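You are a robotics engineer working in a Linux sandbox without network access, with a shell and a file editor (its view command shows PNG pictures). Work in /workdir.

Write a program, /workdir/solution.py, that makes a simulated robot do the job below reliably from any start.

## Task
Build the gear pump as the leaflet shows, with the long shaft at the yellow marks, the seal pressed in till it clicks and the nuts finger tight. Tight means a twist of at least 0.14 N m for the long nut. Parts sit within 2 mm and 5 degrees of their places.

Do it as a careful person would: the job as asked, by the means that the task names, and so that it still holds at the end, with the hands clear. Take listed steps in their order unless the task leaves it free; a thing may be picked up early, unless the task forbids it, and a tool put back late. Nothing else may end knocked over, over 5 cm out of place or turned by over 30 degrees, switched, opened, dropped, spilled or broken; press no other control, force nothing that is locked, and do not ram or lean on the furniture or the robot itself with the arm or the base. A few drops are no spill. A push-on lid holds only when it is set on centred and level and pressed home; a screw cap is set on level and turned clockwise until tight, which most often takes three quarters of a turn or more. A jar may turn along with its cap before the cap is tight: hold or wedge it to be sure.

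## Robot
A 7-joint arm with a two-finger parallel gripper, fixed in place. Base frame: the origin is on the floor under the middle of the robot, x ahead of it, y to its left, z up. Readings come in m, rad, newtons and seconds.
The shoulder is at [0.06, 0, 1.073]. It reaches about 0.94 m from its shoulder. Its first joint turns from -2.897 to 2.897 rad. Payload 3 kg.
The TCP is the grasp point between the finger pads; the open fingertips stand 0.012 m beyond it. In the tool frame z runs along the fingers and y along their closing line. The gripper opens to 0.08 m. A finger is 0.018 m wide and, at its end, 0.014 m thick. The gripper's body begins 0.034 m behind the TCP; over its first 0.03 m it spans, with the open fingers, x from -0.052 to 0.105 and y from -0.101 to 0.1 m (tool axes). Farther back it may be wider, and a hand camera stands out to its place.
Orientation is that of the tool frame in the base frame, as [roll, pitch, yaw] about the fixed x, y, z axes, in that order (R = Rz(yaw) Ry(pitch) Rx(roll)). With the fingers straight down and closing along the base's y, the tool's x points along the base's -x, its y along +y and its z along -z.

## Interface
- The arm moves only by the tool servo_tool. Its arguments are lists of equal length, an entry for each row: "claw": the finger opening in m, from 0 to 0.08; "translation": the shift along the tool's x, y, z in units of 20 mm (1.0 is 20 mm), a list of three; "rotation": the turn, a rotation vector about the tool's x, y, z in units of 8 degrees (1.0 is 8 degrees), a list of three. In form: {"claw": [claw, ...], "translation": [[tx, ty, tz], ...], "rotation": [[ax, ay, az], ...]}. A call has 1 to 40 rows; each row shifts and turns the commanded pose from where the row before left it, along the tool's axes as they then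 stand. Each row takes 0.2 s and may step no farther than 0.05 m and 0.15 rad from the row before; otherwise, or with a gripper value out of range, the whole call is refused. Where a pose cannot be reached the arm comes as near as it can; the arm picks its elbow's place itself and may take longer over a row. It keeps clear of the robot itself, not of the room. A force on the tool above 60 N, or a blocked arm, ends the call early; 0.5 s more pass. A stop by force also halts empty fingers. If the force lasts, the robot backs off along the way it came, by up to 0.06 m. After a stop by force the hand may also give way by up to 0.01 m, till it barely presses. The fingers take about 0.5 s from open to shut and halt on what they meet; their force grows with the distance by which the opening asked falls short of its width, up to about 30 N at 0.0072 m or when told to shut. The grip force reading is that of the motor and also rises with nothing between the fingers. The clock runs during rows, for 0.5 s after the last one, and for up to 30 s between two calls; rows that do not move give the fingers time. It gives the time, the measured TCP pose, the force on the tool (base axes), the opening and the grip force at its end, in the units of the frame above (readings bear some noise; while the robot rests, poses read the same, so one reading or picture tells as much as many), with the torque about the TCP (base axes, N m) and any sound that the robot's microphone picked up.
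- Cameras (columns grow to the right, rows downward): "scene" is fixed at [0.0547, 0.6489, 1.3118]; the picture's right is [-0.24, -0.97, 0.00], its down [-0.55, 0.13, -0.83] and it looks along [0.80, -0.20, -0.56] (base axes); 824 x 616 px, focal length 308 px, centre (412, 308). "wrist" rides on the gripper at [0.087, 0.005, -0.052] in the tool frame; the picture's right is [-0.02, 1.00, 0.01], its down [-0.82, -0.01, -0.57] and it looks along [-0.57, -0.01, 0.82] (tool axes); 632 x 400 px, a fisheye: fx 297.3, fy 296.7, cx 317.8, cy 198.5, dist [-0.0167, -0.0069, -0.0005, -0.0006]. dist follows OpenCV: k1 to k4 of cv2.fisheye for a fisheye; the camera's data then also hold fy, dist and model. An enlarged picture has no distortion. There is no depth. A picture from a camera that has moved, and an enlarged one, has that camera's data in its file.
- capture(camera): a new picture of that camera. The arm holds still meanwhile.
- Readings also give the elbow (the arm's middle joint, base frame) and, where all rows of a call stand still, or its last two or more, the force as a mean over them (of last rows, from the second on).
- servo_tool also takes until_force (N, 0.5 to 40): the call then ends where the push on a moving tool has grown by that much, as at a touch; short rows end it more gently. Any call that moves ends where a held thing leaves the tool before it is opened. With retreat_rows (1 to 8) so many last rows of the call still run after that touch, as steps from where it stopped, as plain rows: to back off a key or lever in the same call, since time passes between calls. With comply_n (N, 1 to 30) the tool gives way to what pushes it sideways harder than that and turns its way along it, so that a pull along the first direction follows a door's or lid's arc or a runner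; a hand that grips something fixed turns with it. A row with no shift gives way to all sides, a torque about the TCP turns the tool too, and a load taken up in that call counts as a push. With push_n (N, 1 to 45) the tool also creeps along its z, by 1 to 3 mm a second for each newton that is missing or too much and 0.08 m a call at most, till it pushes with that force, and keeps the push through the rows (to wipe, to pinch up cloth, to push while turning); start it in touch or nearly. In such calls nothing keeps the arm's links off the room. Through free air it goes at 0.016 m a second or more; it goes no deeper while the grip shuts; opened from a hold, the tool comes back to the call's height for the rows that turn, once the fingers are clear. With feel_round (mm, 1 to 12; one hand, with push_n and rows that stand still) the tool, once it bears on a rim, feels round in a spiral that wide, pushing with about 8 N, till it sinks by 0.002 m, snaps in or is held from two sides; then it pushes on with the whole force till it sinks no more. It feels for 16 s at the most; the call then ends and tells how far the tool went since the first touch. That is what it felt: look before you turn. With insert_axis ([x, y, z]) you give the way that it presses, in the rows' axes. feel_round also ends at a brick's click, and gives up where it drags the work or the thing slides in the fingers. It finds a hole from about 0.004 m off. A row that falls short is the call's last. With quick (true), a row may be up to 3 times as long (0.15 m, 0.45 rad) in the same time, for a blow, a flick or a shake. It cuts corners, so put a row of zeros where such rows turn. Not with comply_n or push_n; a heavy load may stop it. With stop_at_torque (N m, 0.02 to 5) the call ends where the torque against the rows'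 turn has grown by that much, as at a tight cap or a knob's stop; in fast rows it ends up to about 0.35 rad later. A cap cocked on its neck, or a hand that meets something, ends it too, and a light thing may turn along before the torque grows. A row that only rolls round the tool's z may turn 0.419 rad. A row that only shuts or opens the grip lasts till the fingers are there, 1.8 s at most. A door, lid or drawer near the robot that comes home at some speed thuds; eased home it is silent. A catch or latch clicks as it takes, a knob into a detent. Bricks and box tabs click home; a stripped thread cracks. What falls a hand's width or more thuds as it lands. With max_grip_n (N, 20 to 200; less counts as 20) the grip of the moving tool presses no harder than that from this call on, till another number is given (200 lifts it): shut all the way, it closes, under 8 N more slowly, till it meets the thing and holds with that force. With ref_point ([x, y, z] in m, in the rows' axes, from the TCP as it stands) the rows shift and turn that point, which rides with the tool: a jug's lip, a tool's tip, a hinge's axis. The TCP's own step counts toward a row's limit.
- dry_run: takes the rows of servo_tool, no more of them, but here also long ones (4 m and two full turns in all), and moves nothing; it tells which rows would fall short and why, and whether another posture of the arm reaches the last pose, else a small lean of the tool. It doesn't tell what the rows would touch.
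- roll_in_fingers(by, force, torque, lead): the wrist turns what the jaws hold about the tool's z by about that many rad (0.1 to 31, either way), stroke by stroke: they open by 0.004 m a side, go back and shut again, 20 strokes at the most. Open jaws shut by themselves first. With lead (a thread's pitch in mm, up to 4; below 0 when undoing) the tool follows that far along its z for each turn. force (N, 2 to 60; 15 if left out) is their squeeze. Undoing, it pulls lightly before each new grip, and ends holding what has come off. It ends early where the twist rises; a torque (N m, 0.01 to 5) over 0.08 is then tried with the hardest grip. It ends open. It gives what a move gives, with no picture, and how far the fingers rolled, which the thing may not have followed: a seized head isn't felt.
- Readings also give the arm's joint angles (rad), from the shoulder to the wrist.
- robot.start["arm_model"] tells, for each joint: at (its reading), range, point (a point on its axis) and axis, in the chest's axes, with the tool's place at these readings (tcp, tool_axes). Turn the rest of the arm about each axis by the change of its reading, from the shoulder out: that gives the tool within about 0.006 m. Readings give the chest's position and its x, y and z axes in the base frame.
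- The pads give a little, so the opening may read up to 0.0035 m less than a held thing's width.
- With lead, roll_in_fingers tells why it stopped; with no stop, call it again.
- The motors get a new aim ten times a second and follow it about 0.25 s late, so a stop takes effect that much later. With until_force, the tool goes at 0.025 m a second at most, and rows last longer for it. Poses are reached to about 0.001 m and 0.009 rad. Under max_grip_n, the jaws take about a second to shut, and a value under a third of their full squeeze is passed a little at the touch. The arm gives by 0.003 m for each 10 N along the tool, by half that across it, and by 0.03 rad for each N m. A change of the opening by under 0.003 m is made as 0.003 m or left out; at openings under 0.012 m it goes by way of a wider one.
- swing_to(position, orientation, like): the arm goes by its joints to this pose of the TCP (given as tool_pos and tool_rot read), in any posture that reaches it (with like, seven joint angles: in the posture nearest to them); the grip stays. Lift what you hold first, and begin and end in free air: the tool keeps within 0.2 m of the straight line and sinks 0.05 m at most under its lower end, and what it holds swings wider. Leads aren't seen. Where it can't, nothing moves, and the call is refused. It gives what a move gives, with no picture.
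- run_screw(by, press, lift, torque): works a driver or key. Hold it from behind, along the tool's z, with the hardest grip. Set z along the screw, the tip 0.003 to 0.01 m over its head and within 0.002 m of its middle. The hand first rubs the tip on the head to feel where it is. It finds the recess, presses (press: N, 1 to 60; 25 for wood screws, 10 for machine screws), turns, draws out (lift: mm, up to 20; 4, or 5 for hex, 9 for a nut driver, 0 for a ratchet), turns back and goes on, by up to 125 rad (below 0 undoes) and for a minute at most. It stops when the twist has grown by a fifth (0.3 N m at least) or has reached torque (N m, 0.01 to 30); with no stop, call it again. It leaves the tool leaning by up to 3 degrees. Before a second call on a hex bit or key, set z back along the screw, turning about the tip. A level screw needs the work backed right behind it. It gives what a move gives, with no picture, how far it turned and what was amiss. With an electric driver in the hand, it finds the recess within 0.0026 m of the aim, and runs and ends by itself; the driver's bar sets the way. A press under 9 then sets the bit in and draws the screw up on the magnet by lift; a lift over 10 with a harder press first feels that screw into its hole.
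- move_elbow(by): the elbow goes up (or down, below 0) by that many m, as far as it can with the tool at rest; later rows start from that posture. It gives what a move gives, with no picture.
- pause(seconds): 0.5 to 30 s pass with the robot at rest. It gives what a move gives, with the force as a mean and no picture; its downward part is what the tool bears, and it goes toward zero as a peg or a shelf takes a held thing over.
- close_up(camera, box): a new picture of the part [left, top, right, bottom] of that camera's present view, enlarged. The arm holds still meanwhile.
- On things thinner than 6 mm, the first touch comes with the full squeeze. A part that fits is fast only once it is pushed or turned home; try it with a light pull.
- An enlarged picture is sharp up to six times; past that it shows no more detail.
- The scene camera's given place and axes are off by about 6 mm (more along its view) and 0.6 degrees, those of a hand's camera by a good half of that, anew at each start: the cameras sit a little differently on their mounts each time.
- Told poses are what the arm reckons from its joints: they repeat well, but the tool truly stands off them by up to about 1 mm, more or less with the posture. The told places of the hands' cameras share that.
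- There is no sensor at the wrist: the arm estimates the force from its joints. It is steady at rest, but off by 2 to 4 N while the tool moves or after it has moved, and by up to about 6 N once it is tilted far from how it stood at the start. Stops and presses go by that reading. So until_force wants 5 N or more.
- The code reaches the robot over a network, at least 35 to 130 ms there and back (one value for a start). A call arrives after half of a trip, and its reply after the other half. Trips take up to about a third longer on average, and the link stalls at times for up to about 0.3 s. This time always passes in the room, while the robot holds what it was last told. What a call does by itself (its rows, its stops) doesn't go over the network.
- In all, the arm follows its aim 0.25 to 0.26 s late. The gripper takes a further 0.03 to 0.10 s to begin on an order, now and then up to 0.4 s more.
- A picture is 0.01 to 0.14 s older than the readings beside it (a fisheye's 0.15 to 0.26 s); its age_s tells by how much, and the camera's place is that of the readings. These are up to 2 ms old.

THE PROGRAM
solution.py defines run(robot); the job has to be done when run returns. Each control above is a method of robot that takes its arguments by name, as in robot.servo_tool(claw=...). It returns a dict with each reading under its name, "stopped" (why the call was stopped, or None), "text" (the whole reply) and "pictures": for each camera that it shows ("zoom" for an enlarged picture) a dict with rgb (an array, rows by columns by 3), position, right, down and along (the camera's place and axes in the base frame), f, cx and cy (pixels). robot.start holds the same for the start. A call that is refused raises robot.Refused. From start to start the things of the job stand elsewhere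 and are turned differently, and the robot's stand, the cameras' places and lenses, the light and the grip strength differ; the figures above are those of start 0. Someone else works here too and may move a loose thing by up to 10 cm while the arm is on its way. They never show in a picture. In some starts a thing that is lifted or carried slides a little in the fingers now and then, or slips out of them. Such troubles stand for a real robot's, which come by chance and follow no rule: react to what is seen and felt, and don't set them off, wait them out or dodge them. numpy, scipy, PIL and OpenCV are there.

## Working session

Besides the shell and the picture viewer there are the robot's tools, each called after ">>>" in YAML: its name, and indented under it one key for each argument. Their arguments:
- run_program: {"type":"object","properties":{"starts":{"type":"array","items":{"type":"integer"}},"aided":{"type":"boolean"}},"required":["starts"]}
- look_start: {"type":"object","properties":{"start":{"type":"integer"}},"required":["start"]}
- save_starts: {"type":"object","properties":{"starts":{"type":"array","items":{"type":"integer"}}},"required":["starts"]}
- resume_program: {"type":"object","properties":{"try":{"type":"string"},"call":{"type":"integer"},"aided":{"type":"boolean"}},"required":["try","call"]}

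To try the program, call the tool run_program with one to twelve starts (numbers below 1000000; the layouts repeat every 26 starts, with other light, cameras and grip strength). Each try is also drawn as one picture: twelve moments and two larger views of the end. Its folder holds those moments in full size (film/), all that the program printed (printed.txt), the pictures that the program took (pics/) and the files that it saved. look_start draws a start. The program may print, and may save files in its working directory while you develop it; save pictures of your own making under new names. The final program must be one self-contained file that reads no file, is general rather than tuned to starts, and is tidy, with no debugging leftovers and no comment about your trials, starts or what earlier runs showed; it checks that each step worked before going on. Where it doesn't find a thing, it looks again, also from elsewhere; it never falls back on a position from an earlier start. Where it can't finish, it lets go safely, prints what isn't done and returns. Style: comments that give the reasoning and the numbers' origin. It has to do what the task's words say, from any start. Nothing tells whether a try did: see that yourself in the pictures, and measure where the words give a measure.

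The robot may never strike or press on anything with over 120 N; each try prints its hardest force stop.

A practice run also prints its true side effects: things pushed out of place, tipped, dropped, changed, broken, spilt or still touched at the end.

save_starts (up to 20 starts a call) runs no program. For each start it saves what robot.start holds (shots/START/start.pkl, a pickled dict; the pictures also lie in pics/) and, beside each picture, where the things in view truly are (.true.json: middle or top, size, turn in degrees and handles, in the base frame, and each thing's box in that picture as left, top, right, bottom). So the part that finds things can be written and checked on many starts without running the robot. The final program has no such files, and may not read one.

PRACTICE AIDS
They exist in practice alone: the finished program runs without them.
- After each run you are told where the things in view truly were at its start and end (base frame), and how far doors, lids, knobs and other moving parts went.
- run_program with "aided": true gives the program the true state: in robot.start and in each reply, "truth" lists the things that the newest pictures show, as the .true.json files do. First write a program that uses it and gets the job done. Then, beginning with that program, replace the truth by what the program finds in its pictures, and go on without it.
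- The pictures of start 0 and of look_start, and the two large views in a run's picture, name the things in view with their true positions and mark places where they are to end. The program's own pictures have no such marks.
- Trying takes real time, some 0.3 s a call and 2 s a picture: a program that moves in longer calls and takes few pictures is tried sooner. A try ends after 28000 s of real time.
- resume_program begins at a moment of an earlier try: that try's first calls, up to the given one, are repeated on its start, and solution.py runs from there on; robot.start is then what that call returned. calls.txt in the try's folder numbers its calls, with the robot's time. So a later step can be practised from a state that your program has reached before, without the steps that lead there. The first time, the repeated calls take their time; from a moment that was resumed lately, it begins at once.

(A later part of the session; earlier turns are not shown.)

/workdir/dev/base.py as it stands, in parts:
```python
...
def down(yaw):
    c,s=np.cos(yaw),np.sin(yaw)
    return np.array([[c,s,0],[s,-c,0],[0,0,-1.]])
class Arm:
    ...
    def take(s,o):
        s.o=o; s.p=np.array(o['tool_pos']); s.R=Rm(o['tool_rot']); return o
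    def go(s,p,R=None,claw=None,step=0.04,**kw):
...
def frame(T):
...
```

```bash
cd /workdir/runs/004_start0; ls . pics; cat calls.txt; cut -c1-600 printed.txt | head -60
```

```text
.:
calls.txt
film
film.png
pics
printed.txt
solution.py

pics:
000_scene.json
000_scene.png
000_wrist.json
000_wrist.png
002_wrist.json
002_wrist.png
003_zoom.json
003_zoom.png
004_zoom.json
004_zoom.png
005_zoom.json
005_zoom.png
006_zoom.json
006_zoom.png
007_zoom.json
007_zoom.png
009_zoom.json
009_zoom.png
012_zoom.json
012_zoom.png
014_zoom.json
014_zoom.png
017_zoom.json
017_zoom.png
019_zoom.json
019_zoom.png
021_zoom.json
021_zoom.png
024_zoom.json
024_zoom.png
1 2.6 s servo_tool
2 2.6 s capture
3 2.7 s close_up
4 2.7 s close_up
5 2.8 s close_up
6 2.8 s close_up
7 2.9 s close_up
8 4.4 s servo_tool
9 4.4 s close_up
10 6.8 s servo_tool
11 6.8 s close_up
12 8.2 s servo_tool
13 8.2 s close_up
14 12.0 s servo_tool
15 12.0 s close_up
16 13.8 s servo_tool
17 13.8 s close_up
18 16.4 s servo_tool
19 16.4 s close_up
20 18.9 s servo_tool
21 19.0 s close_up
[{'name': 'drive gear', 'centre': [0.784, 0.354, 0.79], 'size': [0.032, 0.031, 0.076], 'yaw': -50.0, 'tilt': 0, 'foot_top_z': [0.752, 0.828]}, {'name': 'idler gear', 'centre': [0.821, 0.31, 0.779], 'size': [0.032, 0.031, 0.054], 'yaw': -50.0, 'tilt': 0, 'foot_top_z': [0.752, 0.805]}, {'name': 'journal bush', 'centre': [0.694, 0.168, 0.757], 'size': [0.018, 0.018, 0.014], 'yaw': -76.0, 'tilt': 0, 'foot_top_z': [0.75, 0.763]}, {'name': 'dowel pin', 'centre': [0.853, 0.239, 0.774], 'size': [0.008, 0.008, 0.048], 'yaw': 159.0, 'tilt': 0, 'foot_top_z': [0.75, 0.798]}, {'name': 'side plate', 'centre
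1.336458683013916 t: 2.6
tool_pos: [0.6773, 0.4853, 1.0009]
tool_rot: [-3.138, 0.499, -2.456]
contact_force: [-0.3, 0.0, 0.7]
moment: [-0.04, -0.1, -0.19]
grip_width: 0.08
gripper_force: 0.1
joint angles: [0.546, 0.599, 0.138, 1.574, -0.131, 0.476, 0.058]
elbow: [0.2641, 0.1381, 1.2883]
joints allow a turn about the tool's z of: [2.618, -4.189]
chest position: [-0.0001, -0.0, 1.073]
chest axes: [[1.0, 0.0, 0.0], [0.0, 1.0, 0.0], [0.0, 0.0, 1.0]] dict_keys(['stopped', 'text', 't', 'tool_pos', 'tool_rot', 'contact_force', 'moment', 'grip_width', 'gripper_force', 'joint angles', 'elbow', "joints allow a turn about the tool's z of", 'chest position', 'chest axes', 'truth', 'pictures']) dict_keys([])
1.0543708801269531 taken dict_keys(['stopped', 'text', 'taken', 'truth', 'pictures']) dict_keys(['wrist'])
1.0332260131835938 1.32 times; it has an f, cx and cy of its own {'position': array([0.5965, 0.4243, 1.003 ]), 'right': array([-0.6192,  0.7853, -0.0011]), 'down': array([0.3518, 0.2785, 0.8936]), 'along': array([ 0.702 ,  0.553 , -0.4488]), 'f': 392.7, 'cx': 322.5, 'cy': 323.1, 'age_s': 0.228, 'rgb': (632, 632, 3)}
0.6811280250549316 2.56 times; it has an f, cx and cy of its own {'position': array([0.5963, 0.4244, 1.0029]), 'right': array([-0.6188,  0.7856, -0.0008]), 'down': array([0.3517, 0.2779, 0.8939]), 'along': array([ 0.7025,  0.5528, -0.4482]), 'f': 761.8, 'cx': 625.7, 'cy': 544.9, 'age_s': 0.255, 'rgb': (632, 632, 3)}
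0.6357181072235107 2.60 times; it has an f, cx and cy of its own {'position': array([0.5965, 0.4244, 1.0031]), 'right': array([-0.6187,  0.7856, -0.0008]), 'down': array([0.3513, 0.2776, 0.8941]), 'along': array([ 0.7027,  0.5529, -0.4477]), 'f': 774.3, 'cx': 21.9, 'cy': 545.9, 'age_s': 0.238, 'rgb': (632, 632, 3)}
0.7628018856048584 2.63 times; it has an f, cx and cy of its own {'position': array([0.5974, 0.4246, 1.0035]), 'right': array([-0.6185,  0.7858, -0.0011]), 'down': array([0.3503, 0.2769, 0.8947]), 'along': array([ 0.7034,  0.553 , -0.4465]), 'f': 781.6, 'cx': 625.6, 'cy': 141.6, 'age_s': 0.231, 'rgb': (632, 632, 3)}
0.8433589935302734 2.67 times; it has an f, cx and cy of its own {'position': array([0.5977, 0.4244, 1.0035]), 'right': array([-0.6183,  0.786 , -0.001 ]), 'down': array([0.3506, 0.2769, 0.8947]), 'along': array([ 0.7034,  0.5528, -0.4467]), 'f': 794.3, 'cx': 21.8, 'cy': 140.9, 'age_s': 0.257, 'rgb': (632, 632, 3)}
t: 4.4
tool_pos: [0.6319, 0.4477, 0.8992]
tool_rot: [3.133, 0.0, -2.459]
contact_force: [0.5, -0.6, 0.3]
moment: [0.02, 0.08, -0.03]
grip_width: 0.08
gripper_force: 0.0
joint angles: [0.553, 0.744, 0.143, 1.422, -0.105, 0.984, 0.035]
elbow: [0.2871, 0.1539, 1.2512]
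joints allow a turn about the tool's z of: [2.269, -4.014]
chest position: [-0.0001, -0.0, 1.073]
chest axes: [[1.0, 0.0, 0.0], [0.0, 1.0, 0.0], [0.0, 0.0, 1.0]]
[{'name': 'drive gear', 'centre': [0.784, 0.354, 0.79], 'size': [0.032, 0.031, 0.076], 'yaw': -50.0, 'tilt': 0, 'foot_top_z': [0.752, 0.828]}, {'name': 'idler gear', 'centre': [0.821, 0.31, 0.779], 'size': [0.032, 0.031, 0.054], 'yaw': -50.0, 'tilt': 0, 'foot_top_z': [0.752, 0.805]}, {'name': 'journal bush', 'centre': [0.694, 0.168, 0.757], 'size': [0.018, 0.018, 0.014], 'yaw': -76.0, 'tilt': 0, 'foot_top_z': [0.75, 0.763]}, {'name': 'dowel pin', 'centre': [0.853, 0.239, 0.774], 'size': [0.008, 0.008, 0.048], 'yaw': 159.0, 'tilt': 0, 'foot_top_z': [0.75, 0.798]}, {'name': 'side plate', 'centre
t: 6.8
tool_pos: [0.7562, 0.2937, 0.901]
tool_rot: [-3.137, 0.0, -2.464]
contact_force: [-0.6, 0.4, 0.1]
moment: [-0.07, -0.16, -0.05]
grip_width: 0.08
gripper_force: 0.0
joint angles: [0.333, 0.848, 0.099, 1.227, -0.091, 1.07, -0.236]
elbow: [0.333, 0.1029, 1.22]
joints allow a turn about the tool's z of: [2.618, -3.665]
chest position: [-0.0001, -0.0, 1.073]
chest axes: [[1.0, 0.0, 0.0], [0.0, 1.0, 0.0], [0.0, 0.0, 1.0]]
[{'name': 'drive gear', 'centre': [0.784, 0.354, 0.79], 'size': [0.032, 0.031, 0.076], 'yaw': -50.0, 'tilt': 0, 'foot_top_z': [0.752, 0.828]}, {'name': 'idler gear', 'centre': [0.821, 0.31, 0.779], 'size': [0.032, 0.031, 0.054], 'yaw': -50.0, 'tilt': 0, 'foot_top_z': [0.752, 0.805]}, {'name': 'journal bush', 'centre': [0.694, 0.168, 0.757], 'size': [0.018, 0.018, 0.014], 'yaw': -76.0, 'tilt': 0, 'foot_top_z': [0.75, 0.763]}, {'name': 'dowel pin', 'centre': [0.853, 0.239, 0.774], 'size': [0.008, 0.008, 0.048], 'yaw': 159.0, 'tilt': 0, 'foot_top_z': [0.75, 0.798]}, {'name': 'side plate', 'centre
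t: 8.2
tool_pos: [0.8214, 0.2145, 0.9002]
tool_rot: [3.14, 0.0, -2.461]
contact_force: [-0.4, -0.4, -0.9]
moment: [-0.05, -0.1, -0.01]
grip_width: 0.08
gripper_force: 0.0
joint angles: [0.232, 1.04, 0.086, 0.883, -0.077, 1.22, -0.379]
elbow: [0.364, 0.0789, 1.162]
joints allow a turn about the tool's z of: [2.618, -3.491]
chest position: [0.0, -0.0001, 1.073]
chest axes: [[1.0, -0.0001, -0.0001], [0.0001, 1.0, 0.0], [0.0001, 0.0, 1.0]]
[{'name': 'drive gear', 'centre': [0.784, 0.354, 0.79], 'size': [0.032, 0.031, 0.076], 'yaw': -50.0, 'tilt': 0, 'foot_top_z': [0.752, 0.828]}, {'name': 'idler gear', 'centre': [0.821, 0.31, 0.779], 'size': [0.032, 0.031, 0.054], 'yaw': -50.0, 'tilt': 0, 'foot_top_z': [0.752, 0.805]}, {'name': 'journal bush', 'centre': [0.694, 0.168, 0.757], 'size': [0.018, 0.018, 0.014], 'yaw': -76.0, 'tilt': 0, 'foot_top_z': [0.75, 0.763]}, {'name': 'dowel pin', 'centre': [0.853, 0.239, 0.774], 'size': [0.008, 0.008, 0.048], 'yaw': 159.0, 'tilt': 0, 'foot_top_z': [0.75, 0.798]}, {'name': 'side plate', 'centre
t: 12.0
tool_pos: [0.5242, 0.5775, 0.8986]
```

```bash
cd /workdir; cat > dev/mont.py <<'E'
import cv2,sys,numpy as np,os
def mont(files,cols=2,scale=1.0,out='/workdir/tmp/a.png'):
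    ims=[]
    for f in files:
        im=cv2.imread(f) if isinstance(f,str) else f
        if scale!=1: im=cv2.resize(im,None,fx=scale,fy=scale,interpolation=cv2.INTER_AREA if scale<1 else cv2.INTER_CUBIC)
        if isinstance(f,str): cv2.putText(im,os.path.basename(f)[:-4],(4,14),0,.45,(0,255,255),1)
        ims.append(im)
    H=max(i.shape[0] for i in ims);W=max(i.shape[1] for i in ims)
    rows=-(-len(ims)//cols)
    M=np.zeros((rows*H,cols*W,3),np.uint8)
    for k,i in enumerate(ims): M[k//cols*H:k//cols*H+i.shape[0],k%cols*W:k%cols*W+i.shape[1]]=i
    cv2.imwrite(out,M)
if __name__=='__main__':
    mont(sys.argv[4:],int(sys.argv[2]),float(sys.argv[3]),'/workdir/tmp/%s.png'%sys.argv[1])
E
python3 dev/mont.py a 2 1.4 runs/004_start0/pics/00[4567]_zoom.png;  python3 dev/mont.py b 3 1 runs/004_start0/pics/{003,009,012,014,017,019,021,024}_zoom.png runs/004_start0/pics/002_wrist.png
```

```text
(no output)
```

View /workdir/tmp/a.png

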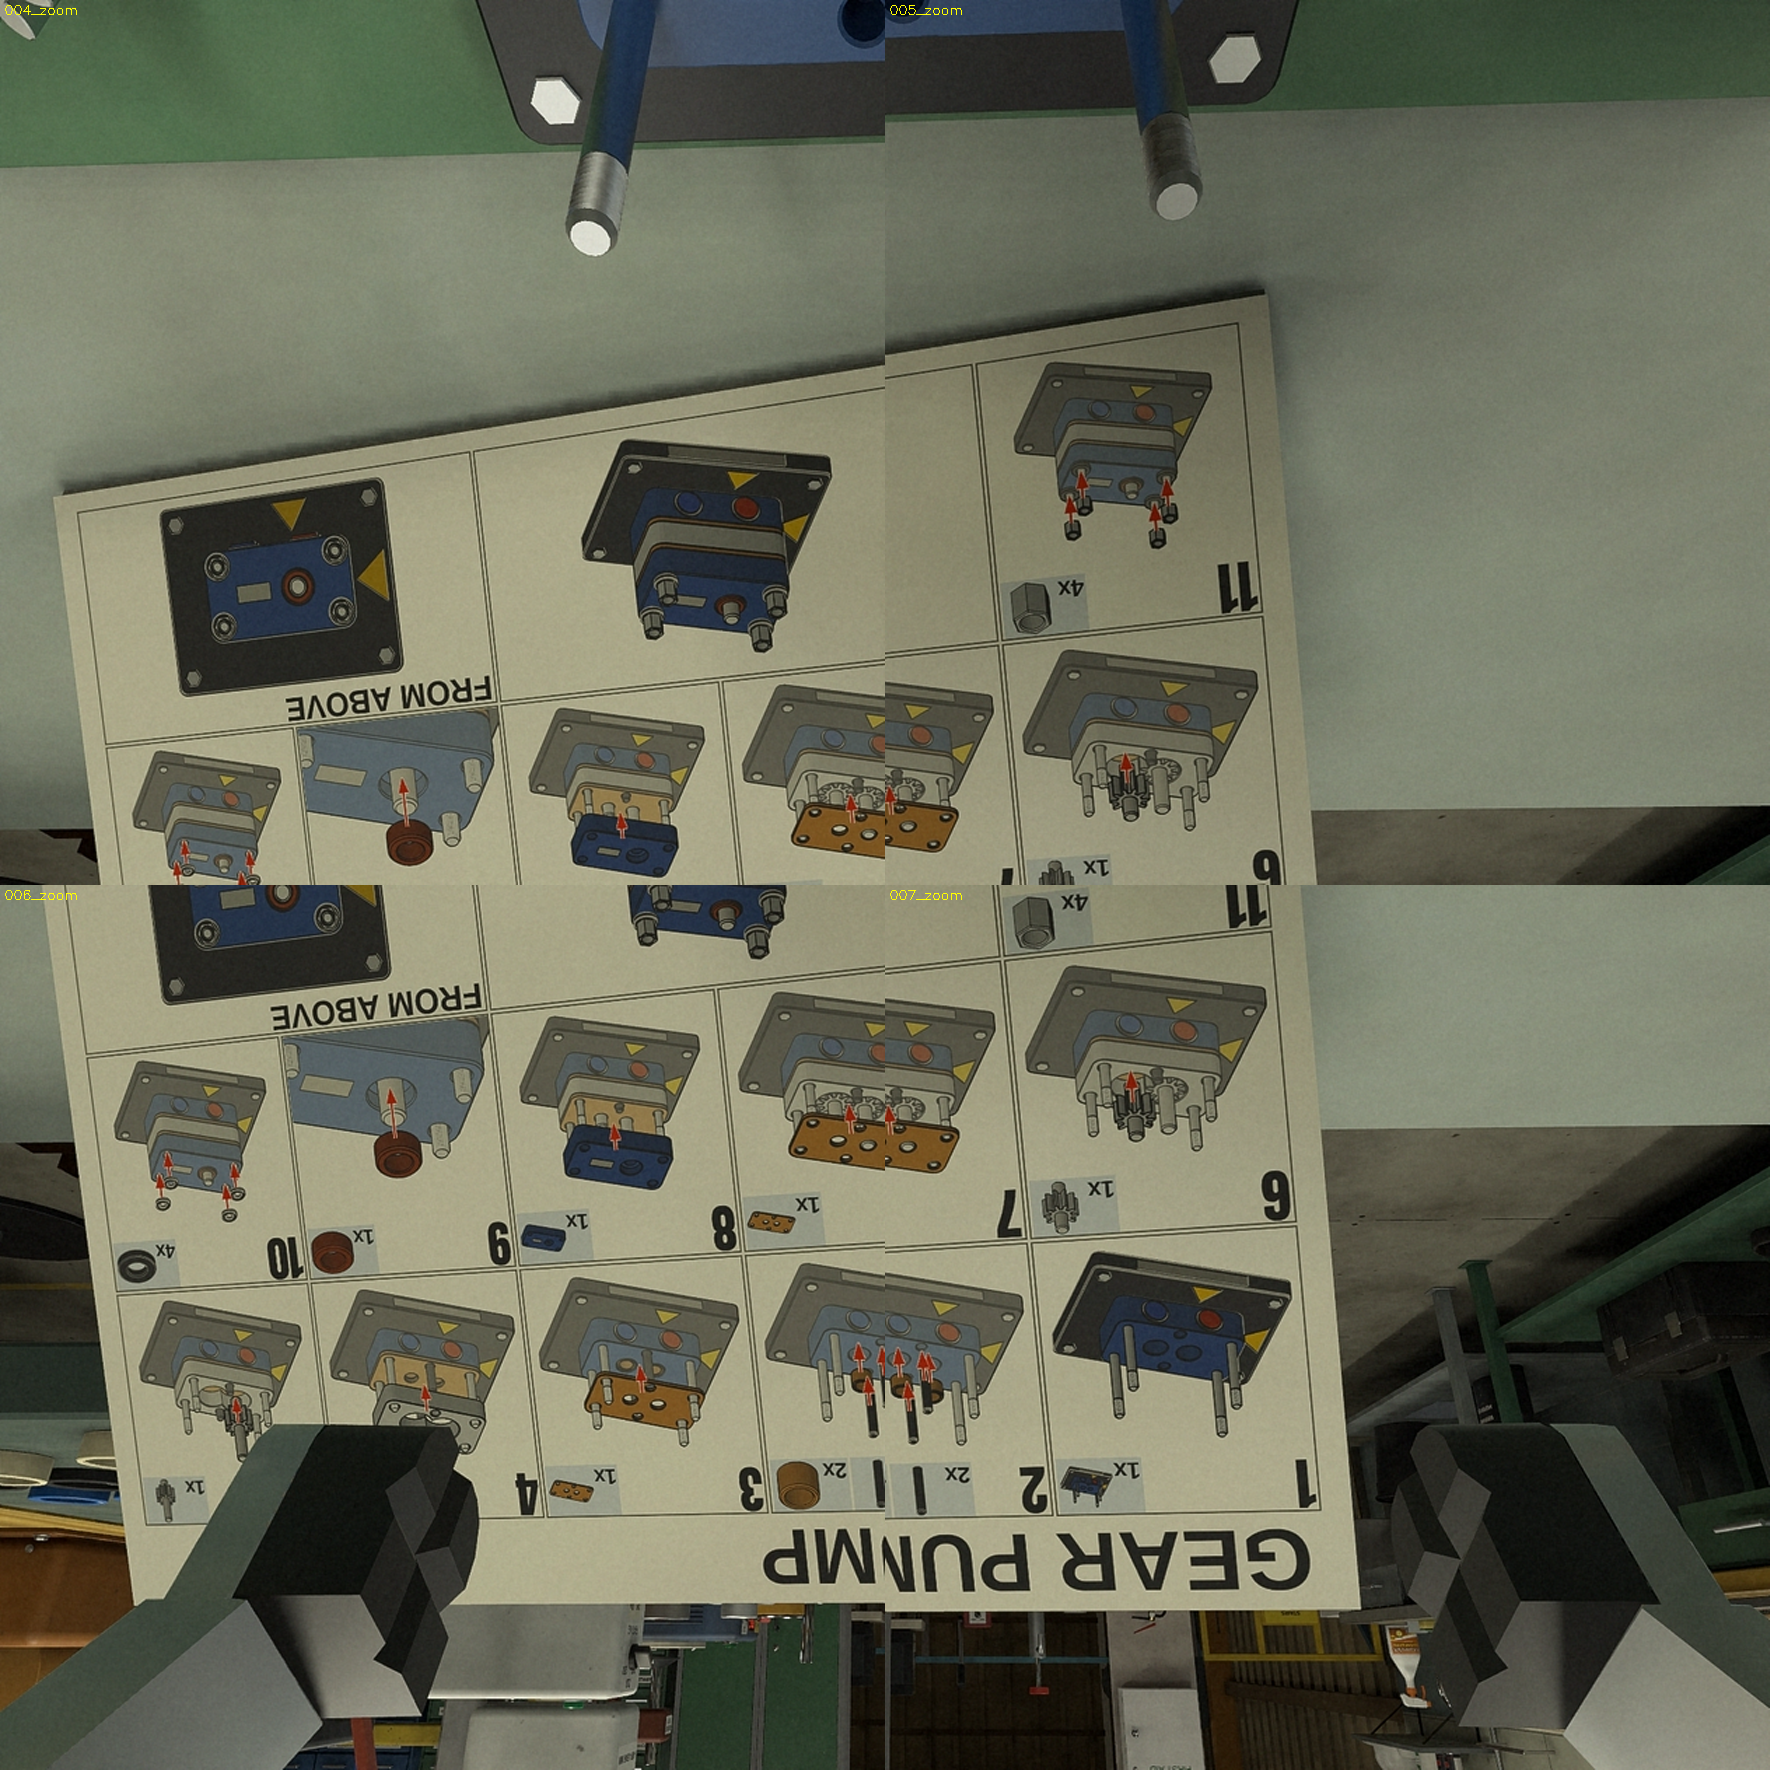

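View /workdir/tmp/b.png

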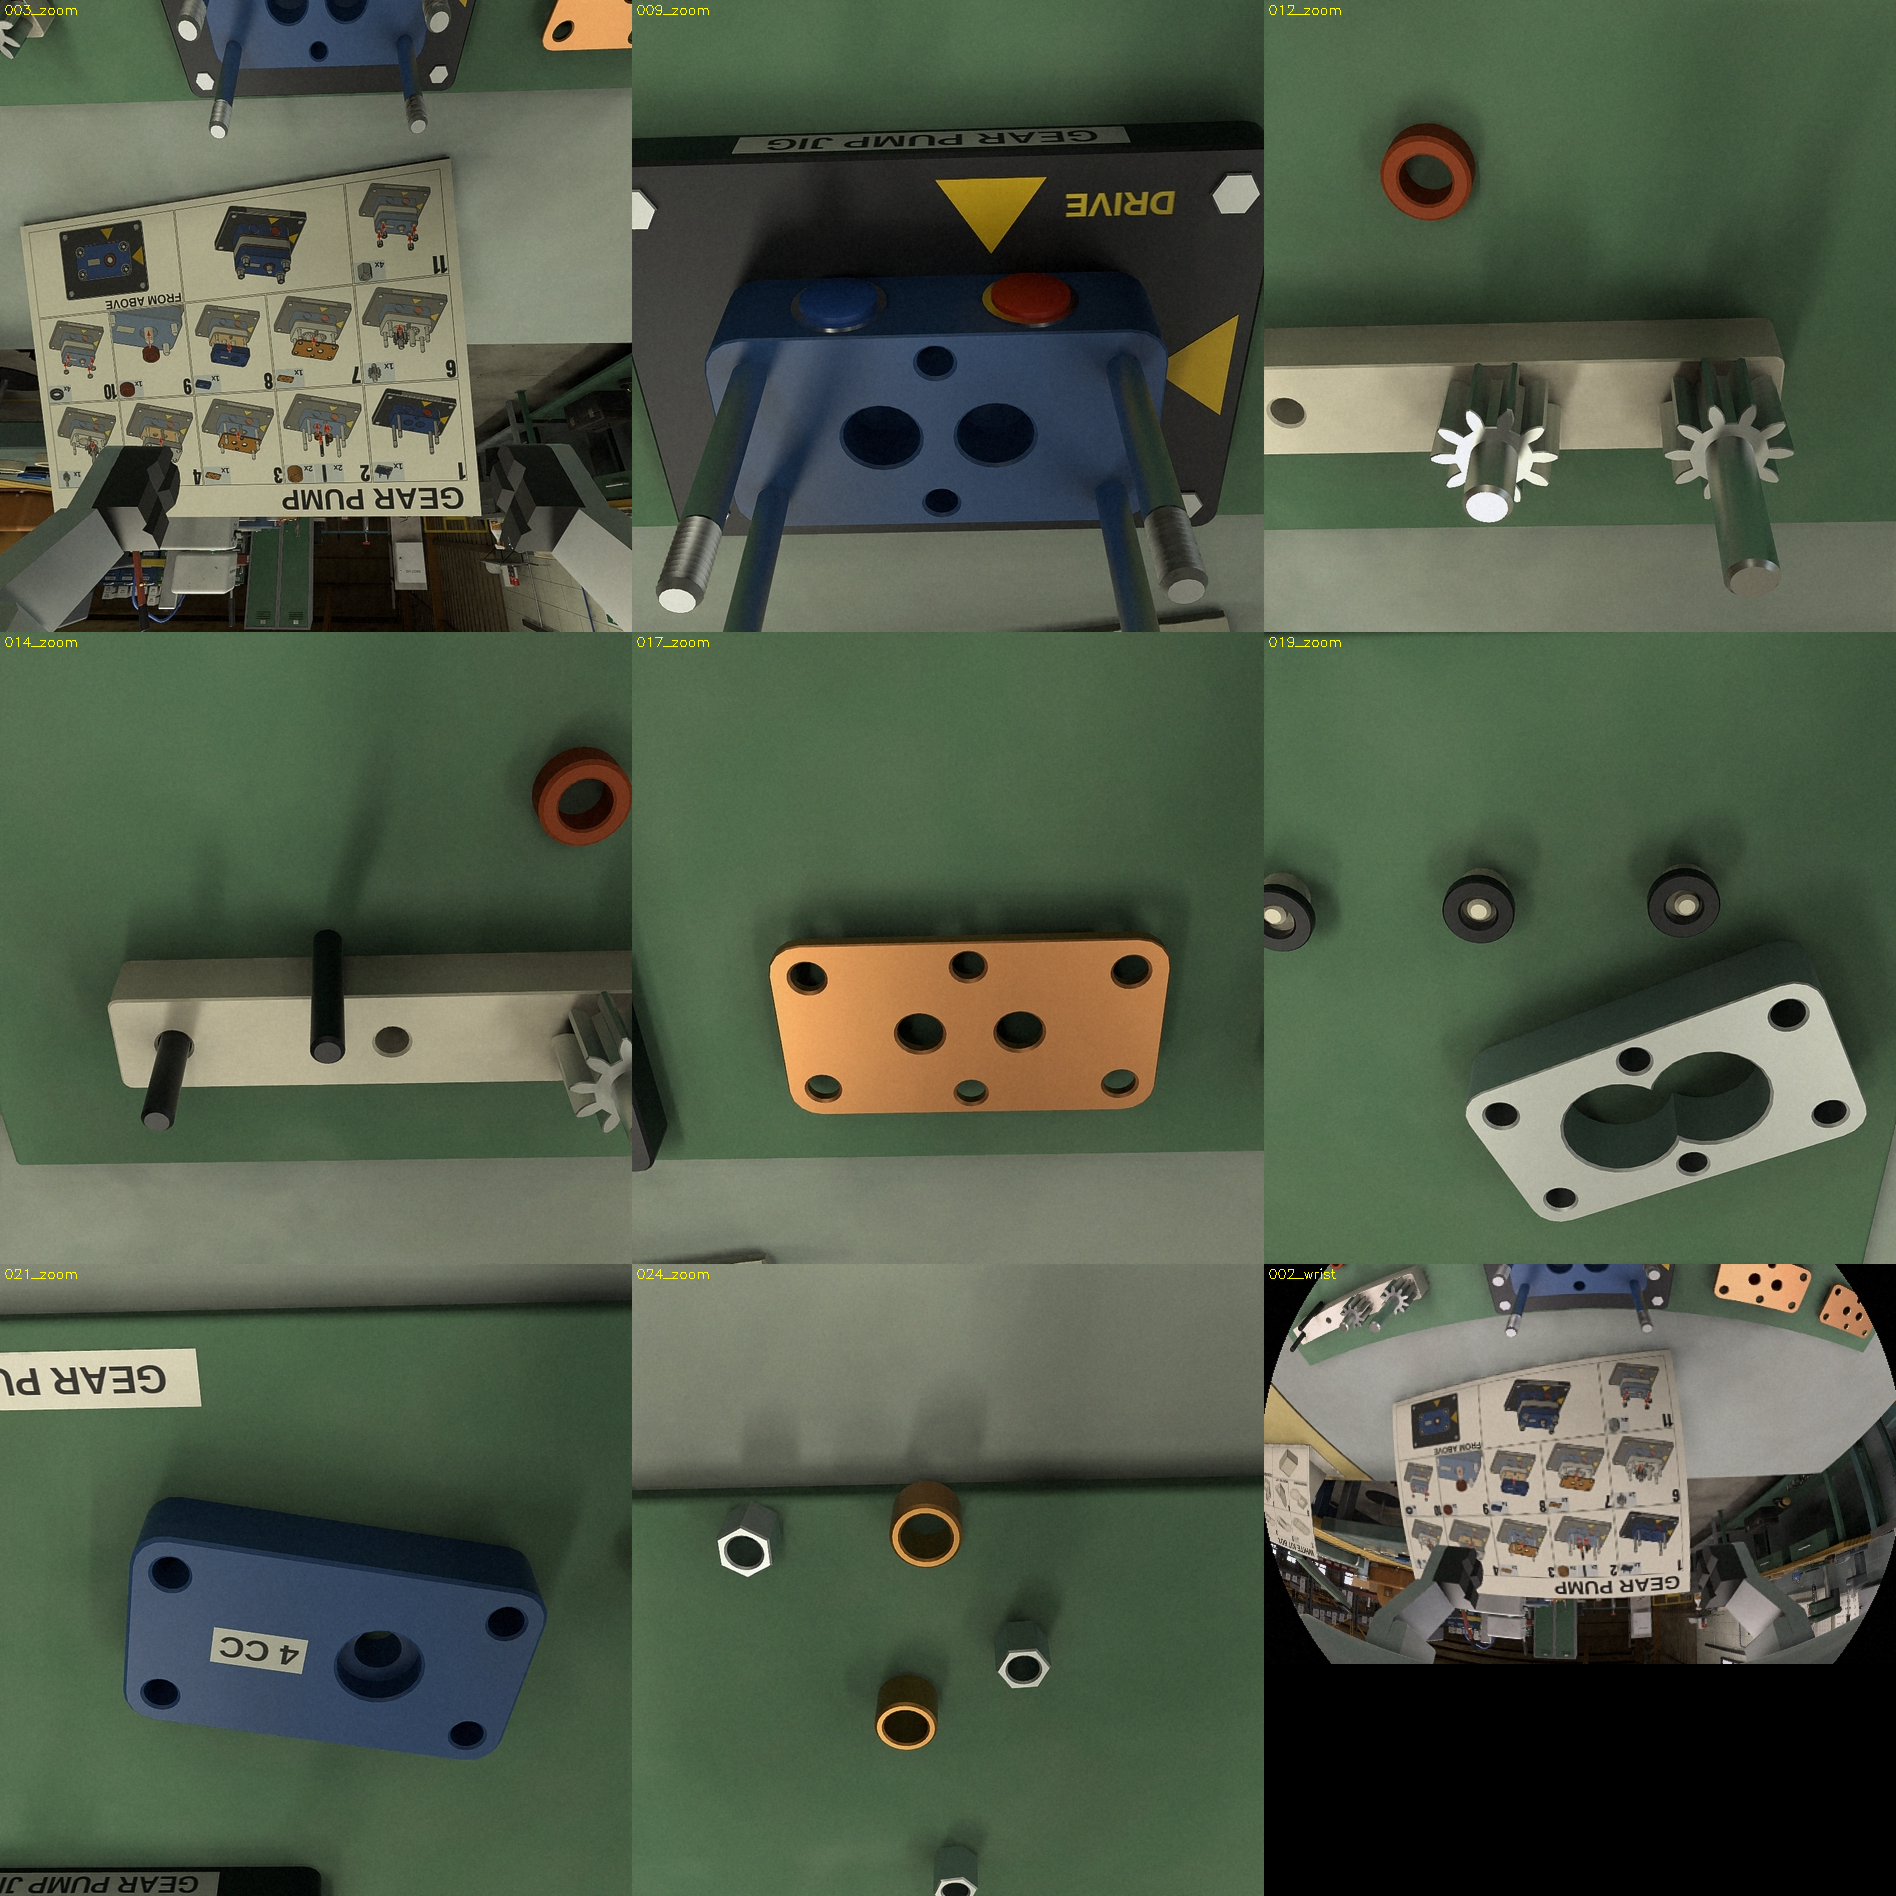

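```bash
cd /workdir; cat dev/base.py > solution.py; cat >> solution.py <<'E'
def run(robot):
    a=Arm(robot)
    T=robot.start['truth']
    o,M,yaw=frame(T)
    R=down(yaw-np.pi/2)
    P=o+M@[0,0,0.16]
    def rep(tag):
        print(tag,a.o['t'],'err mm',((a.p-P)*1000).round(2),'mrad',(Rot.from_matrix(a.R@R.T).as_rotvec()*1000).round(1),a.o['contact_force'],a.o['moment'],a.o['joint angles'])
    a.go(P,R); rep('first')
    for i in range(3):
        a.take(robot.pause(seconds=0.5)); rep('pause')
    for i in range(3):
        a.take(robot.servo_tool(claw=[.08],translation=[[0,0,0]],rotation=[[0,0,0]])); rep('zero')
    for i in range(6):
        a.go(P,R); rep('again')
    for ax in range(3):
      for i in range(6):
        t=[0,0,0];t[ax]=0.01
        a.take(robot.servo_tool(claw=[.08],translation=[(R.T@t).tolist()],rotation=[[0,0,0]])); rep('0.2mm ax%d'%ax)
    for ax in range(3):
      for i in range(5):
        t=[0,0,0];t[ax]=0.003/np.radians(8)
        a.take(robot.servo_tool(claw=[.08],rotation=[(R.T@t).tolist()],translation=[[0,0,0]])); rep('3mrad ax%d'%ax)
    a.go(P,R); rep('back')
    for i in range(10):
        P=P-[0,0,0.003]
        a.take(robot.servo_tool(claw=[.08],translation=[[0,0,.15]],rotation=[[0,0,0]])); rep('down3')
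    a.go(o+M@[0.1,-0.15,0.12],R)
    for w in (0.04,0.02,0.0):
        a.go(a.p,claw=w); print(a.o['grip_width'],a.o['gripper_force'],a.o['t'])
        robot.pause(seconds=.5)
        robot.close_up(camera='wrist',box=[318-80,240,318+70,390])
    robot.capture(camera='wrist')
    robot.capture(camera='scene')
E
```

```text
(no output)
```

>>> run_program:
  starts: [0]
  aided: true

```text
start 0: the program ran to its end; ended at 55 s after 69 calls; force stops 0; side effects: none; picture: runs/005_start0/film.png
truly, at the start (base frame, m): drive gear middle [0.784, 0.354, 0.79], turned -50.0 degrees; idler gear middle [0.821, 0.31, 0.779], turned -50.0 degrees; journal bush middle [0.694, 0.168, 0.757], turned -76.0 degrees; dowel pin middle [0.853, 0.239, 0.774], turned 159.0 degrees; side plate middle [0.572, 0.617, 0.76], turned -50.0 degrees; journal bush middle [0.642, 0.135, 0.757], turned -178.0 degrees; dowel pin middle [0.895, 0.221, 0.774], turned 91.0 degrees; side plate middle [0.483, 0.725, 0.76], turned -50.0 degrees; gear housing middle [0.374, 0.648, 0.76], turned -27.0 degrees; pump front cover middle [0.493, 0.434, 0.761], turned -61.0 degrees; thick washer middle [0.324, 0.611, 0.76], turned 121.0 degrees; thick washer middle [0.357, 0.572, 0.76], turned -68.0 degrees; thick washer middle [0.39, 0.533, 0.76], turned -56.0 degrees; thick washer middle [0.424, 0.493, 0.76], turned 108.0 degrees; shaft seal middle [0.782, 0.26, 0.755], turned 153.0 degrees; long nut middle [0.55, 0.26, 0.757], turned 144.0 degrees
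truly, at the end (base frame, m): drive gear middle [0.784, 0.354, 0.79], turned -50.0 degrees; idler gear middle [0.821, 0.31, 0.779], turned -50.0 degrees; journal bush middle [0.694, 0.168, 0.757], turned -76.0 degrees; dowel pin middle [0.853, 0.239, 0.774], turned 159.0 degrees; side plate middle [0.572, 0.617, 0.76], turned -50.0 degrees; journal bush middle [0.642, 0.135, 0.757], turned -178.0 degrees; dowel pin middle [0.895, 0.221, 0.774], turned 91.0 degrees; side plate middle [0.483, 0.725, 0.76], turned -50.0 degrees; gear housing middle [0.374, 0.648, 0.76], turned -27.0 degrees; pump front cover middle [0.493, 0.434, 0.761], turned -61.0 degrees; thick washer middle [0.324, 0.611, 0.76], turned 121.0 degrees; thick washer middle [0.357, 0.572, 0.76], turned -68.0 degrees; thick washer middle [0.39, 0.533, 0.76], turned -56.0 degrees; thick washer middle [0.424, 0.493, 0.76], turned 108.0 degrees; shaft seal middle [0.782, 0.26, 0.755], turned 153.0 degrees; long nut middle [0.55, 0.26, 0.757], turned 144.0 degrees
0.017]
3mrad ax1 33.7 err mm [0.7 1.9 0.8] mrad [16.8  7.2 -1. ] [1.1, -0.6, 0.9] [-0.06, 0.12, -0.03] [0.597, 1.002, 0.126, 0.932, -0.094, 1.21, 0.017]
3mrad ax2 34.5 err mm [0.7 1.9 0.7] mrad [16.8  7.2 -1. ] [1.1, -0.6, 0.8] [-0.06, 0.12, -0.03] [0.597, 1.002, 0.126, 0.932, -0.094, 1.21, 0.017]
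3mrad ax2 35.2 err mm [1.1 1.8 1. ] mrad [12.6  7.7  4. ] [0.4, -0.5, 0.7] [-0.07, 0.04, -0.03] [0.599, 1.007, 0.124, 0.92, -0.098, 1.22, 0.014]
3mrad ax2 36.0 err mm [0.9 2.  0.9] mrad [12.6  7.7  4. ] [0.5, -0.8, 1.0] [-0.05, 0.06, -0.03] [0.599, 1.007, 0.124, 0.92, -0.098, 1.218, 0.014]
3mrad ax2 36.7 err mm [1.  1.9 0.9] mrad [11.8  7.1 13. ] [0.3, -0.6, 1.1] [-0.04, 0.01, -0.02] [0.599, 1.007, 0.126, 0.92, -0.098, 1.218, 0.005]
3mrad ax2 37.5 err mm [0.9 1.9 0.8] mrad [11.8  7.1 13. ] [0.2, -0.6, 1.1] [-0.04, 0.0, -0.02] [0.599, 1.007, 0.126, 0.92, -0.098, 1.218, 0.005]
back 38.4 err mm [-0.3 -0.1  0.7] mrad [1.2 1.  4. ] [0.3, 0.3, 1.4] [-0.09, -0.02, 0.02] [0.602, 0.995, 0.119, 0.941, -0.105, 1.211, 0.017]
down3 39.1 err mm [-0.3  0.2 -0.2] mrad [-0.   2.6  4. ] [0.0, 0.1, 1.8] [-0.1, -0.05, 0.06] [0.602, 1.0, 0.119, 0.941, -0.105, 1.206, 0.019]
down3 39.9 err mm [-0.2  0.3  0.4] mrad [-0.   2.6  4. ] [0.4, 0.0, 0.8] [-0.05, 0.0, 0.05] [0.602, 1.004, 0.119, 0.942, -0.105, 1.203, 0.019]
down3 40.6 err mm [-0.2  0.5  0. ] mrad [-0.   2.6  4. ] [0.4, 0.0, 0.6] [-0.04, -0.03, 0.01] [0.602, 1.007, 0.119, 0.944, -0.106, 1.196, 0.019]
down3 41.4 err mm [ 0.   0.5 -0.1] mrad [1.2 1.  4. ] [-0.2, -0.2, 1.0] [0.04, -0.04, 0.07] [0.602, 1.012, 0.119, 0.944, -0.106, 1.192, 0.019]
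down3 42.2 err mm [0.1 0.7 0.9] mrad [-0.   2.6  4. ] [-0.4, -0.1, 0.5] [0.0, -0.1, 0.03] [0.602, 1.014, 0.119, 0.944, -0.106, 1.189, 0.019]
down3 42.9 err mm [-0.1  0.5  0.4] mrad [1.2 1.  4. ] [-0.7, -0.2, 0.8] [0.0, -0.15, 0.06] [0.602, 1.019, 0.119, 0.946, -0.106, 1.183, 0.019]
down3 43.7 err mm [0.  0.7 0. ] mrad [-0.   2.6  4. ] [-0.1, -0.1, 1.0] [0.0, -0.11, 0.1] [0.602, 1.023, 0.117, 0.948, -0.106, 1.178, 0.019]
down3 44.4 err mm [-0.3 -0.6 -0.4] mrad [-0.   2.6  4. ] [-0.3, -0.3, 0.3] [0.05, -0.1, 0.07] [0.602, 1.021, 0.117, 0.958, -0.106, 1.169, 0.019]
down3 45.2 err mm [-0.2 -0.1 -0.3] mrad [-0.   2.6  4. ] [-0.6, -0.2, 0.1] [-0.02, -0.01, 0.03] [0.602, 1.028, 0.117, 0.953, -0.108, 1.166, 0.019]
down3 45.9 err mm [-0.4  0.6  0.4] mrad [1.2 1.  4. ] [-0.6, 0.0, 0.8] [-0.07, -0.07, 0.04] [0.602, 1.031, 0.117, 0.953, -0.108, 1.162, 0.021]
0.0399 0.0 49.3
0.0199 0.0 51.2
0.0 23.4 53.6
```

```bash
cd /workdir; head -48 runs/005_start0/printed.txt; ls runs/005_start0/pics; python3 dev/mont.py a 3 1 runs/005_start0/pics/*_zoom.png
```

```text
first 2.6 err mm [-0.6 -0.1  0.3] mrad [-4.9  5.1  1. ] [-0.5, 0.3, 0.7] [-0.14, -0.2, -0.14] [0.604, 1.002, 0.117, 0.929, -0.105, 1.222, 0.023]
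pause 3.6 err mm [ 0.5 -0.4  0.5] mrad [-2.2  3.4 -1. ] [-0.4, 0.3, 0.1] [-0.18, -0.13, -0.08] [0.604, 1.0, 0.117, 0.93, -0.105, 1.218, 0.024]
pause 4.7 err mm [ 0.5 -0.4  0.6] mrad [-2.2  3.4 -1. ] [-0.5, 0.3, 0.2] [-0.18, -0.14, -0.09] [0.604, 1.0, 0.117, 0.93, -0.105, 1.218, 0.024]
pause 5.7 err mm [ 0.5 -0.4  0.6] mrad [-2.2  3.4 -1. ] [-0.4, 0.2, 0.1] [-0.17, -0.13, -0.08] [0.604, 1.0, 0.117, 0.93, -0.105, 1.218, 0.024]
zero 6.5 err mm [ 0.5 -0.4  0.6] mrad [-2.2  3.4 -1. ] [-0.4, 0.3, 0.1] [-0.17, -0.13, -0.09] [0.604, 1.0, 0.117, 0.93, -0.105, 1.22, 0.024]
zero 7.2 err mm [ 0.5 -0.4  0.6] mrad [-2.2  3.4 -1. ] [-0.4, 0.2, 0.2] [-0.16, -0.14, -0.08] [0.604, 1.0, 0.117, 0.93, -0.105, 1.218, 0.024]
zero 8.0 err mm [ 0.5 -0.4  0.6] mrad [-2.2  3.4 -1. ] [-0.5, 0.2, 0.1] [-0.16, -0.15, -0.09] [0.604, 1.0, 0.117, 0.93, -0.105, 1.218, 0.024]
again 8.7 err mm [-0.4 -0.2  0.2] mrad [ 6.9  0.4 -1. ] [0.2, 0.0, 0.3] [-0.14, -0.09, 0.02] [0.6, 0.99, 0.12, 0.955, -0.103, 1.199, 0.023]
again 9.5 err mm [0.4 0.3 0. ] mrad [-3.9 -5.7 -3. ] [0.8, 0.0, 0.7] [-0.14, -0.03, -0.03] [0.607, 0.997, 0.113, 0.941, -0.11, 1.208, 0.028]
again 10.2 err mm [-0.3 -0.1  0. ] mrad [-2.4  1.9  8. ] [0.8, 0.0, 1.0] [-0.13, 0.04, -0.06] [0.604, 0.998, 0.119, 0.937, -0.106, 1.215, 0.016]
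again 11.0 err mm [-0.3 -0.2 -0.1] mrad [-2.1  3.5 -1. ] [0.6, 0.2, 0.7] [-0.11, 0.03, -0.04] [0.604, 0.998, 0.117, 0.937, -0.105, 1.215, 0.024]
again 11.7 err mm [0.6 0.  0.1] mrad [ 6.9  0.4 -1. ] [0.3, 0.1, 0.3] [-0.14, 0.01, -0.08] [0.6, 0.997, 0.12, 0.942, -0.103, 1.206, 0.023]
again 12.5 err mm [-0.3  0.4  0.1] mrad [-3.9 -5.7 -3. ] [0.3, 0.3, 0.9] [-0.11, -0.01, -0.09] [0.607, 0.993, 0.113, 0.946, -0.11, 1.206, 0.03]
0.2mm ax0 13.2 err mm [-0.5  0.6 -0.1] mrad [-4.6 -6.3 -1. ] [0.2, 0.2, 1.0] [-0.1, -0.01, -0.1] [0.607, 0.993, 0.113, 0.946, -0.11, 1.206, 0.03]
0.2mm ax0 14.0 err mm [-0.5  0.6 -0.1] mrad [-4.6 -6.3 -1. ] [0.2, 0.2, 0.8] [-0.11, -0.02, -0.09] [0.607, 0.993, 0.113, 0.946, -0.11, 1.206, 0.03]
0.2mm ax0 14.8 err mm [ 0.3  0.3 -0.3] mrad [-4.6 -6.3 -1. ] [0.6, 0.4, 1.0] [-0.14, 0.02, 0.0] [0.607, 0.998, 0.113, 0.937, -0.11, 1.21, 0.028]
0.2mm ax0 15.5 err mm [0.3 0.4 0.2] mrad [-4.6 -6.3 -1. ] [0.4, 0.3, 0.9] [-0.13, 0.0, 0.0] [0.607, 0.998, 0.113, 0.937, -0.11, 1.21, 0.028]
0.2mm ax0 16.3 err mm [0.3 0.4 0.1] mrad [-4.6 -6.3 -1. ] [0.5, 0.3, 1.0] [-0.13, 0.01, 0.0] [0.607, 0.998, 0.113, 0.937, -0.11, 1.21, 0.028]
0.2mm ax0 17.0 err mm [0.3 0.4 0.1] mrad [-4.6 -6.3 -1. ] [0.4, 0.3, 0.9] [-0.14, -0.01, 0.0] [0.607, 0.998, 0.113, 0.937, -0.11, 1.21, 0.028]
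0.2mm ax1 17.9 err mm [ 0.9  1.4 -0.1] mrad [-4.6 -6.3 -1. ] [0.5, 0.1, 0.7] [-0.11, -0.03, 0.03] [0.607, 1.004, 0.113, 0.929, -0.11, 1.213, 0.028]
0.2mm ax1 18.6 err mm [0.7 1.3 0. ] mrad [-4.6 -6.3 -1. ] [0.4, 0.1, 1.0] [-0.12, -0.05, 0.02] [0.609, 1.004, 0.113, 0.929, -0.11, 1.213, 0.028]
0.2mm ax1 19.4 err mm [0.7 1.4 0. ] mrad [-4.6 -6.3 -1. ] [0.5, 0.0, 1.1] [-0.11, -0.04, 0.02] [0.609, 1.004, 0.113, 0.929, -0.11, 1.213, 0.028]
0.2mm ax1 20.1 err mm [0.7 1.3 0. ] mrad [-4.6 -6.3 -1. ] [0.5, 0.1, 0.9] [-0.13, -0.04, 0.02] [0.609, 1.004, 0.113, 0.929, -0.11, 1.213, 0.028]
0.2mm ax1 20.9 err mm [0.7 1.3 0. ] mrad [-4.6 -6.3 -1. ] [0.6, 0.1, 0.9] [-0.12, -0.03, 0.03] [0.609, 1.004, 0.113, 0.929, -0.11, 1.213, 0.028]
0.2mm ax1 21.6 err mm [1.2 2.4 0.2] mrad [-4.6 -6.3 -1. ] [0.4, -0.4, 1.1] [-0.06, -0.08, 0.04] [0.609, 1.009, 0.113, 0.918, -0.11, 1.218, 0.028]
0.2mm ax2 22.4 err mm [1.1 2.3 0.1] mrad [-4.6 -6.3 -1. ] [0.3, -0.4, 1.3] [-0.05, -0.09, 0.03] [0.609, 1.009, 0.113, 0.92, -0.11, 1.218, 0.028]
0.2mm ax2 23.1 err mm [1.1 2.3 0.1] mrad [-4.6 -6.3 -1. ] [0.5, -0.3, 1.2] [-0.07, -0.07, 0.02] [0.609, 1.009, 0.113, 0.92, -0.11, 1.218, 0.028]
0.2mm ax2 23.9 err mm [1.1 2.3 0.1] mrad [-4.6 -6.3 -1. ] [0.4, -0.5, 1.2] [-0.06, -0.08, 0.03] [0.609, 1.009, 0.113, 0.92, -0.11, 1.218, 0.028]
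0.2mm ax2 24.7 err mm [1.1 2.3 0.1] mrad [-4.6 -6.3 -1. ] [0.5, -0.3, 1.1] [-0.07, -0.08, 0.03] [0.609, 1.009, 0.113, 0.92, -0.11, 1.218, 0.028]
0.2mm ax2 25.4 err mm [1.  2.3 0.8] mrad [-4.6 -6.3 -1. ] [1.0, -0.5, 1.0] [-0.04, -0.01, -0.01] [0.609, 1.007, 0.113, 0.918, -0.11, 1.22, 0.028]
0.2mm ax2 26.2 err mm [1.  2.3 0.8] mrad [-4.6 -6.3 -1. ] [0.8, -0.6, 1.0] [-0.03, -0.02, -0.01] [0.609, 1.007, 0.113, 0.918, -0.11, 1.22, 0.028]
3mrad ax0 26.9 err mm [1.  2.3 0.8] mrad [-4.6 -6.3 -1. ] [0.8, -0.6, 0.8] [-0.03, -0.03, -0.01] [0.609, 1.007, 0.113, 0.918, -0.11, 1.22, 0.028]
3mrad ax0 27.7 err mm [0.6 2.2 0.8] mrad [ 4.4 -8.  -1. ] [0.9, -0.6, 1.0] [-0.04, 0.04, -0.05] [0.606, 0.997, 0.117, 0.939, -0.106, 1.203, 0.026]
3mrad ax0 28.4 err mm [0.7 2.  0.7] mrad [ 4.4 -8.  -1. ] [0.8, -0.5, 1.1] [-0.05, 0.04, -0.05] [0.606, 0.995, 0.117, 0.942, -0.106, 1.201, 0.026]
3mrad ax0 29.2 err mm [0.6 2.  0.6] mrad [ 4.4 -8.  -1. ] [0.9, -0.6, 1.1] [-0.04, 0.04, -0.05] [0.606, 0.995, 0.117, 0.942, -0.106, 1.201, 0.026]
3mrad ax0 29.9 err mm [0.8 1.9 0.7] mrad [14.5 -1.1 -1. ] [0.9, -0.9, 1.1] [-0.03, 0.05, -0.08] [0.599, 0.993, 0.122, 0.946, -0.099, 1.197, 0.021]
3mrad ax1 30.7 err mm [0.7 1.8 0.6] mrad [14.5 -1.1 -1. ] [0.9, -0.8, 1.1] [-0.04, 0.05, -0.08] [0.599, 0.993, 0.122, 0.946, -0.099, 1.197, 0.021]
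3mrad ax1 31.4 err mm [0.7 1.9 0.6] mrad [14.5 -1.1 -1. ] [0.9, -0.9, 1.1] [-0.04, 0.05, -0.08] [0.599, 0.993, 0.122, 0.946, -0.099, 1.197, 0.021]
3mrad ax1 32.2 err mm [0.7 1.9 0.6] mrad [14.5 -1.1 -1. ] [0.9, -0.8, 1.2] [-0.04, 0.05, -0.08] [0.599, 0.993, 0.122, 0.946, -0.099, 1.197, 0.021]
3mrad ax1 33.0 err mm [0.7 1.8 0.3] mrad [15.6  8.7 -1. ] [0.9, -0.6, 0.9] [-0.05, 0.11, -0.03] [0.597, 1.002, 0.126, 0.932, -0.094, 1.21, 0.017]
3mrad ax1 33.7 err mm [0.7 1.9 0.8] mrad [16.8  7.2 -1. ] [1.1, -0.6, 0.9] [-0.06, 0.12, -0.03] [0.597, 1.002, 0.126, 0.932, -0.094, 1.21, 0.017]
3mrad ax2 34.5 err mm [0.7 1.9 0.7] mrad [16.8  7.2 -1. ] [1.1, -0.6, 0.8] [-0.06, 0.12, -0.03] [0.597, 1.002, 0.126, 0.932, -0.094, 1.21, 0.017]
3mrad ax2 35.2 err mm [1.1 1.8 1. ] mrad [12.6  7.7  4. ] [0.4, -0.5, 0.7] [-0.07, 0.04, -0.03] [0.599, 1.007, 0.124, 0.92, -0.098, 1.22, 0.014]
3mrad ax2 36.0 err mm [0.9 2.  0.9] mrad [12.6  7.7  4. ] [0.5, -0.8, 1.0] [-0.05, 0.06, -0.03] [0.599, 1.007, 0.124, 0.92, -0.098, 1.218, 0.014]
3mrad ax2 36.7 err mm [1.  1.9 0.9] mrad [11.8  7.1 13. ] [0.3, -0.6, 1.1] [-0.04, 0.01, -0.02] [0.599, 1.007, 0.126, 0.92, -0.098, 1.218, 0.005]
3mrad ax2 37.5 err mm [0.9 1.9 0.8] mrad [11.8  7.1 13. ] [0.2, -0.6, 1.1] [-0.04, 0.0, -0.02] [0.599, 1.007, 0.126, 0.92, -0.098, 1.218, 0.005]
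back 38.4 err mm [-0.3 -0.1  0.7] mrad [1.2 1.  4. ] [0.3, 0.3, 1.4] [-0.09, -0.02, 0.02] [0.602, 0.995, 0.119, 0.941, -0.105, 1.211, 0.017]
down3 39.1 err mm [-0.3  0.2 -0.2] mrad [-0.   2.6  4. ] [0.0, 0.1, 1.8] [-0.1, -0.05, 0.06] [0.602, 1.0, 0.119, 0.941, -0.105, 1.206, 0.019]
000_scene.json
000_scene.png
000_wrist.json
000_wrist.png
070_zoom.json
070_zoom.png
073_zoom.json
073_zoom.png
077_zoom.json
077_zoom.png
078_wrist.json
078_wrist.png
079_scene.json
079_scene.png
```

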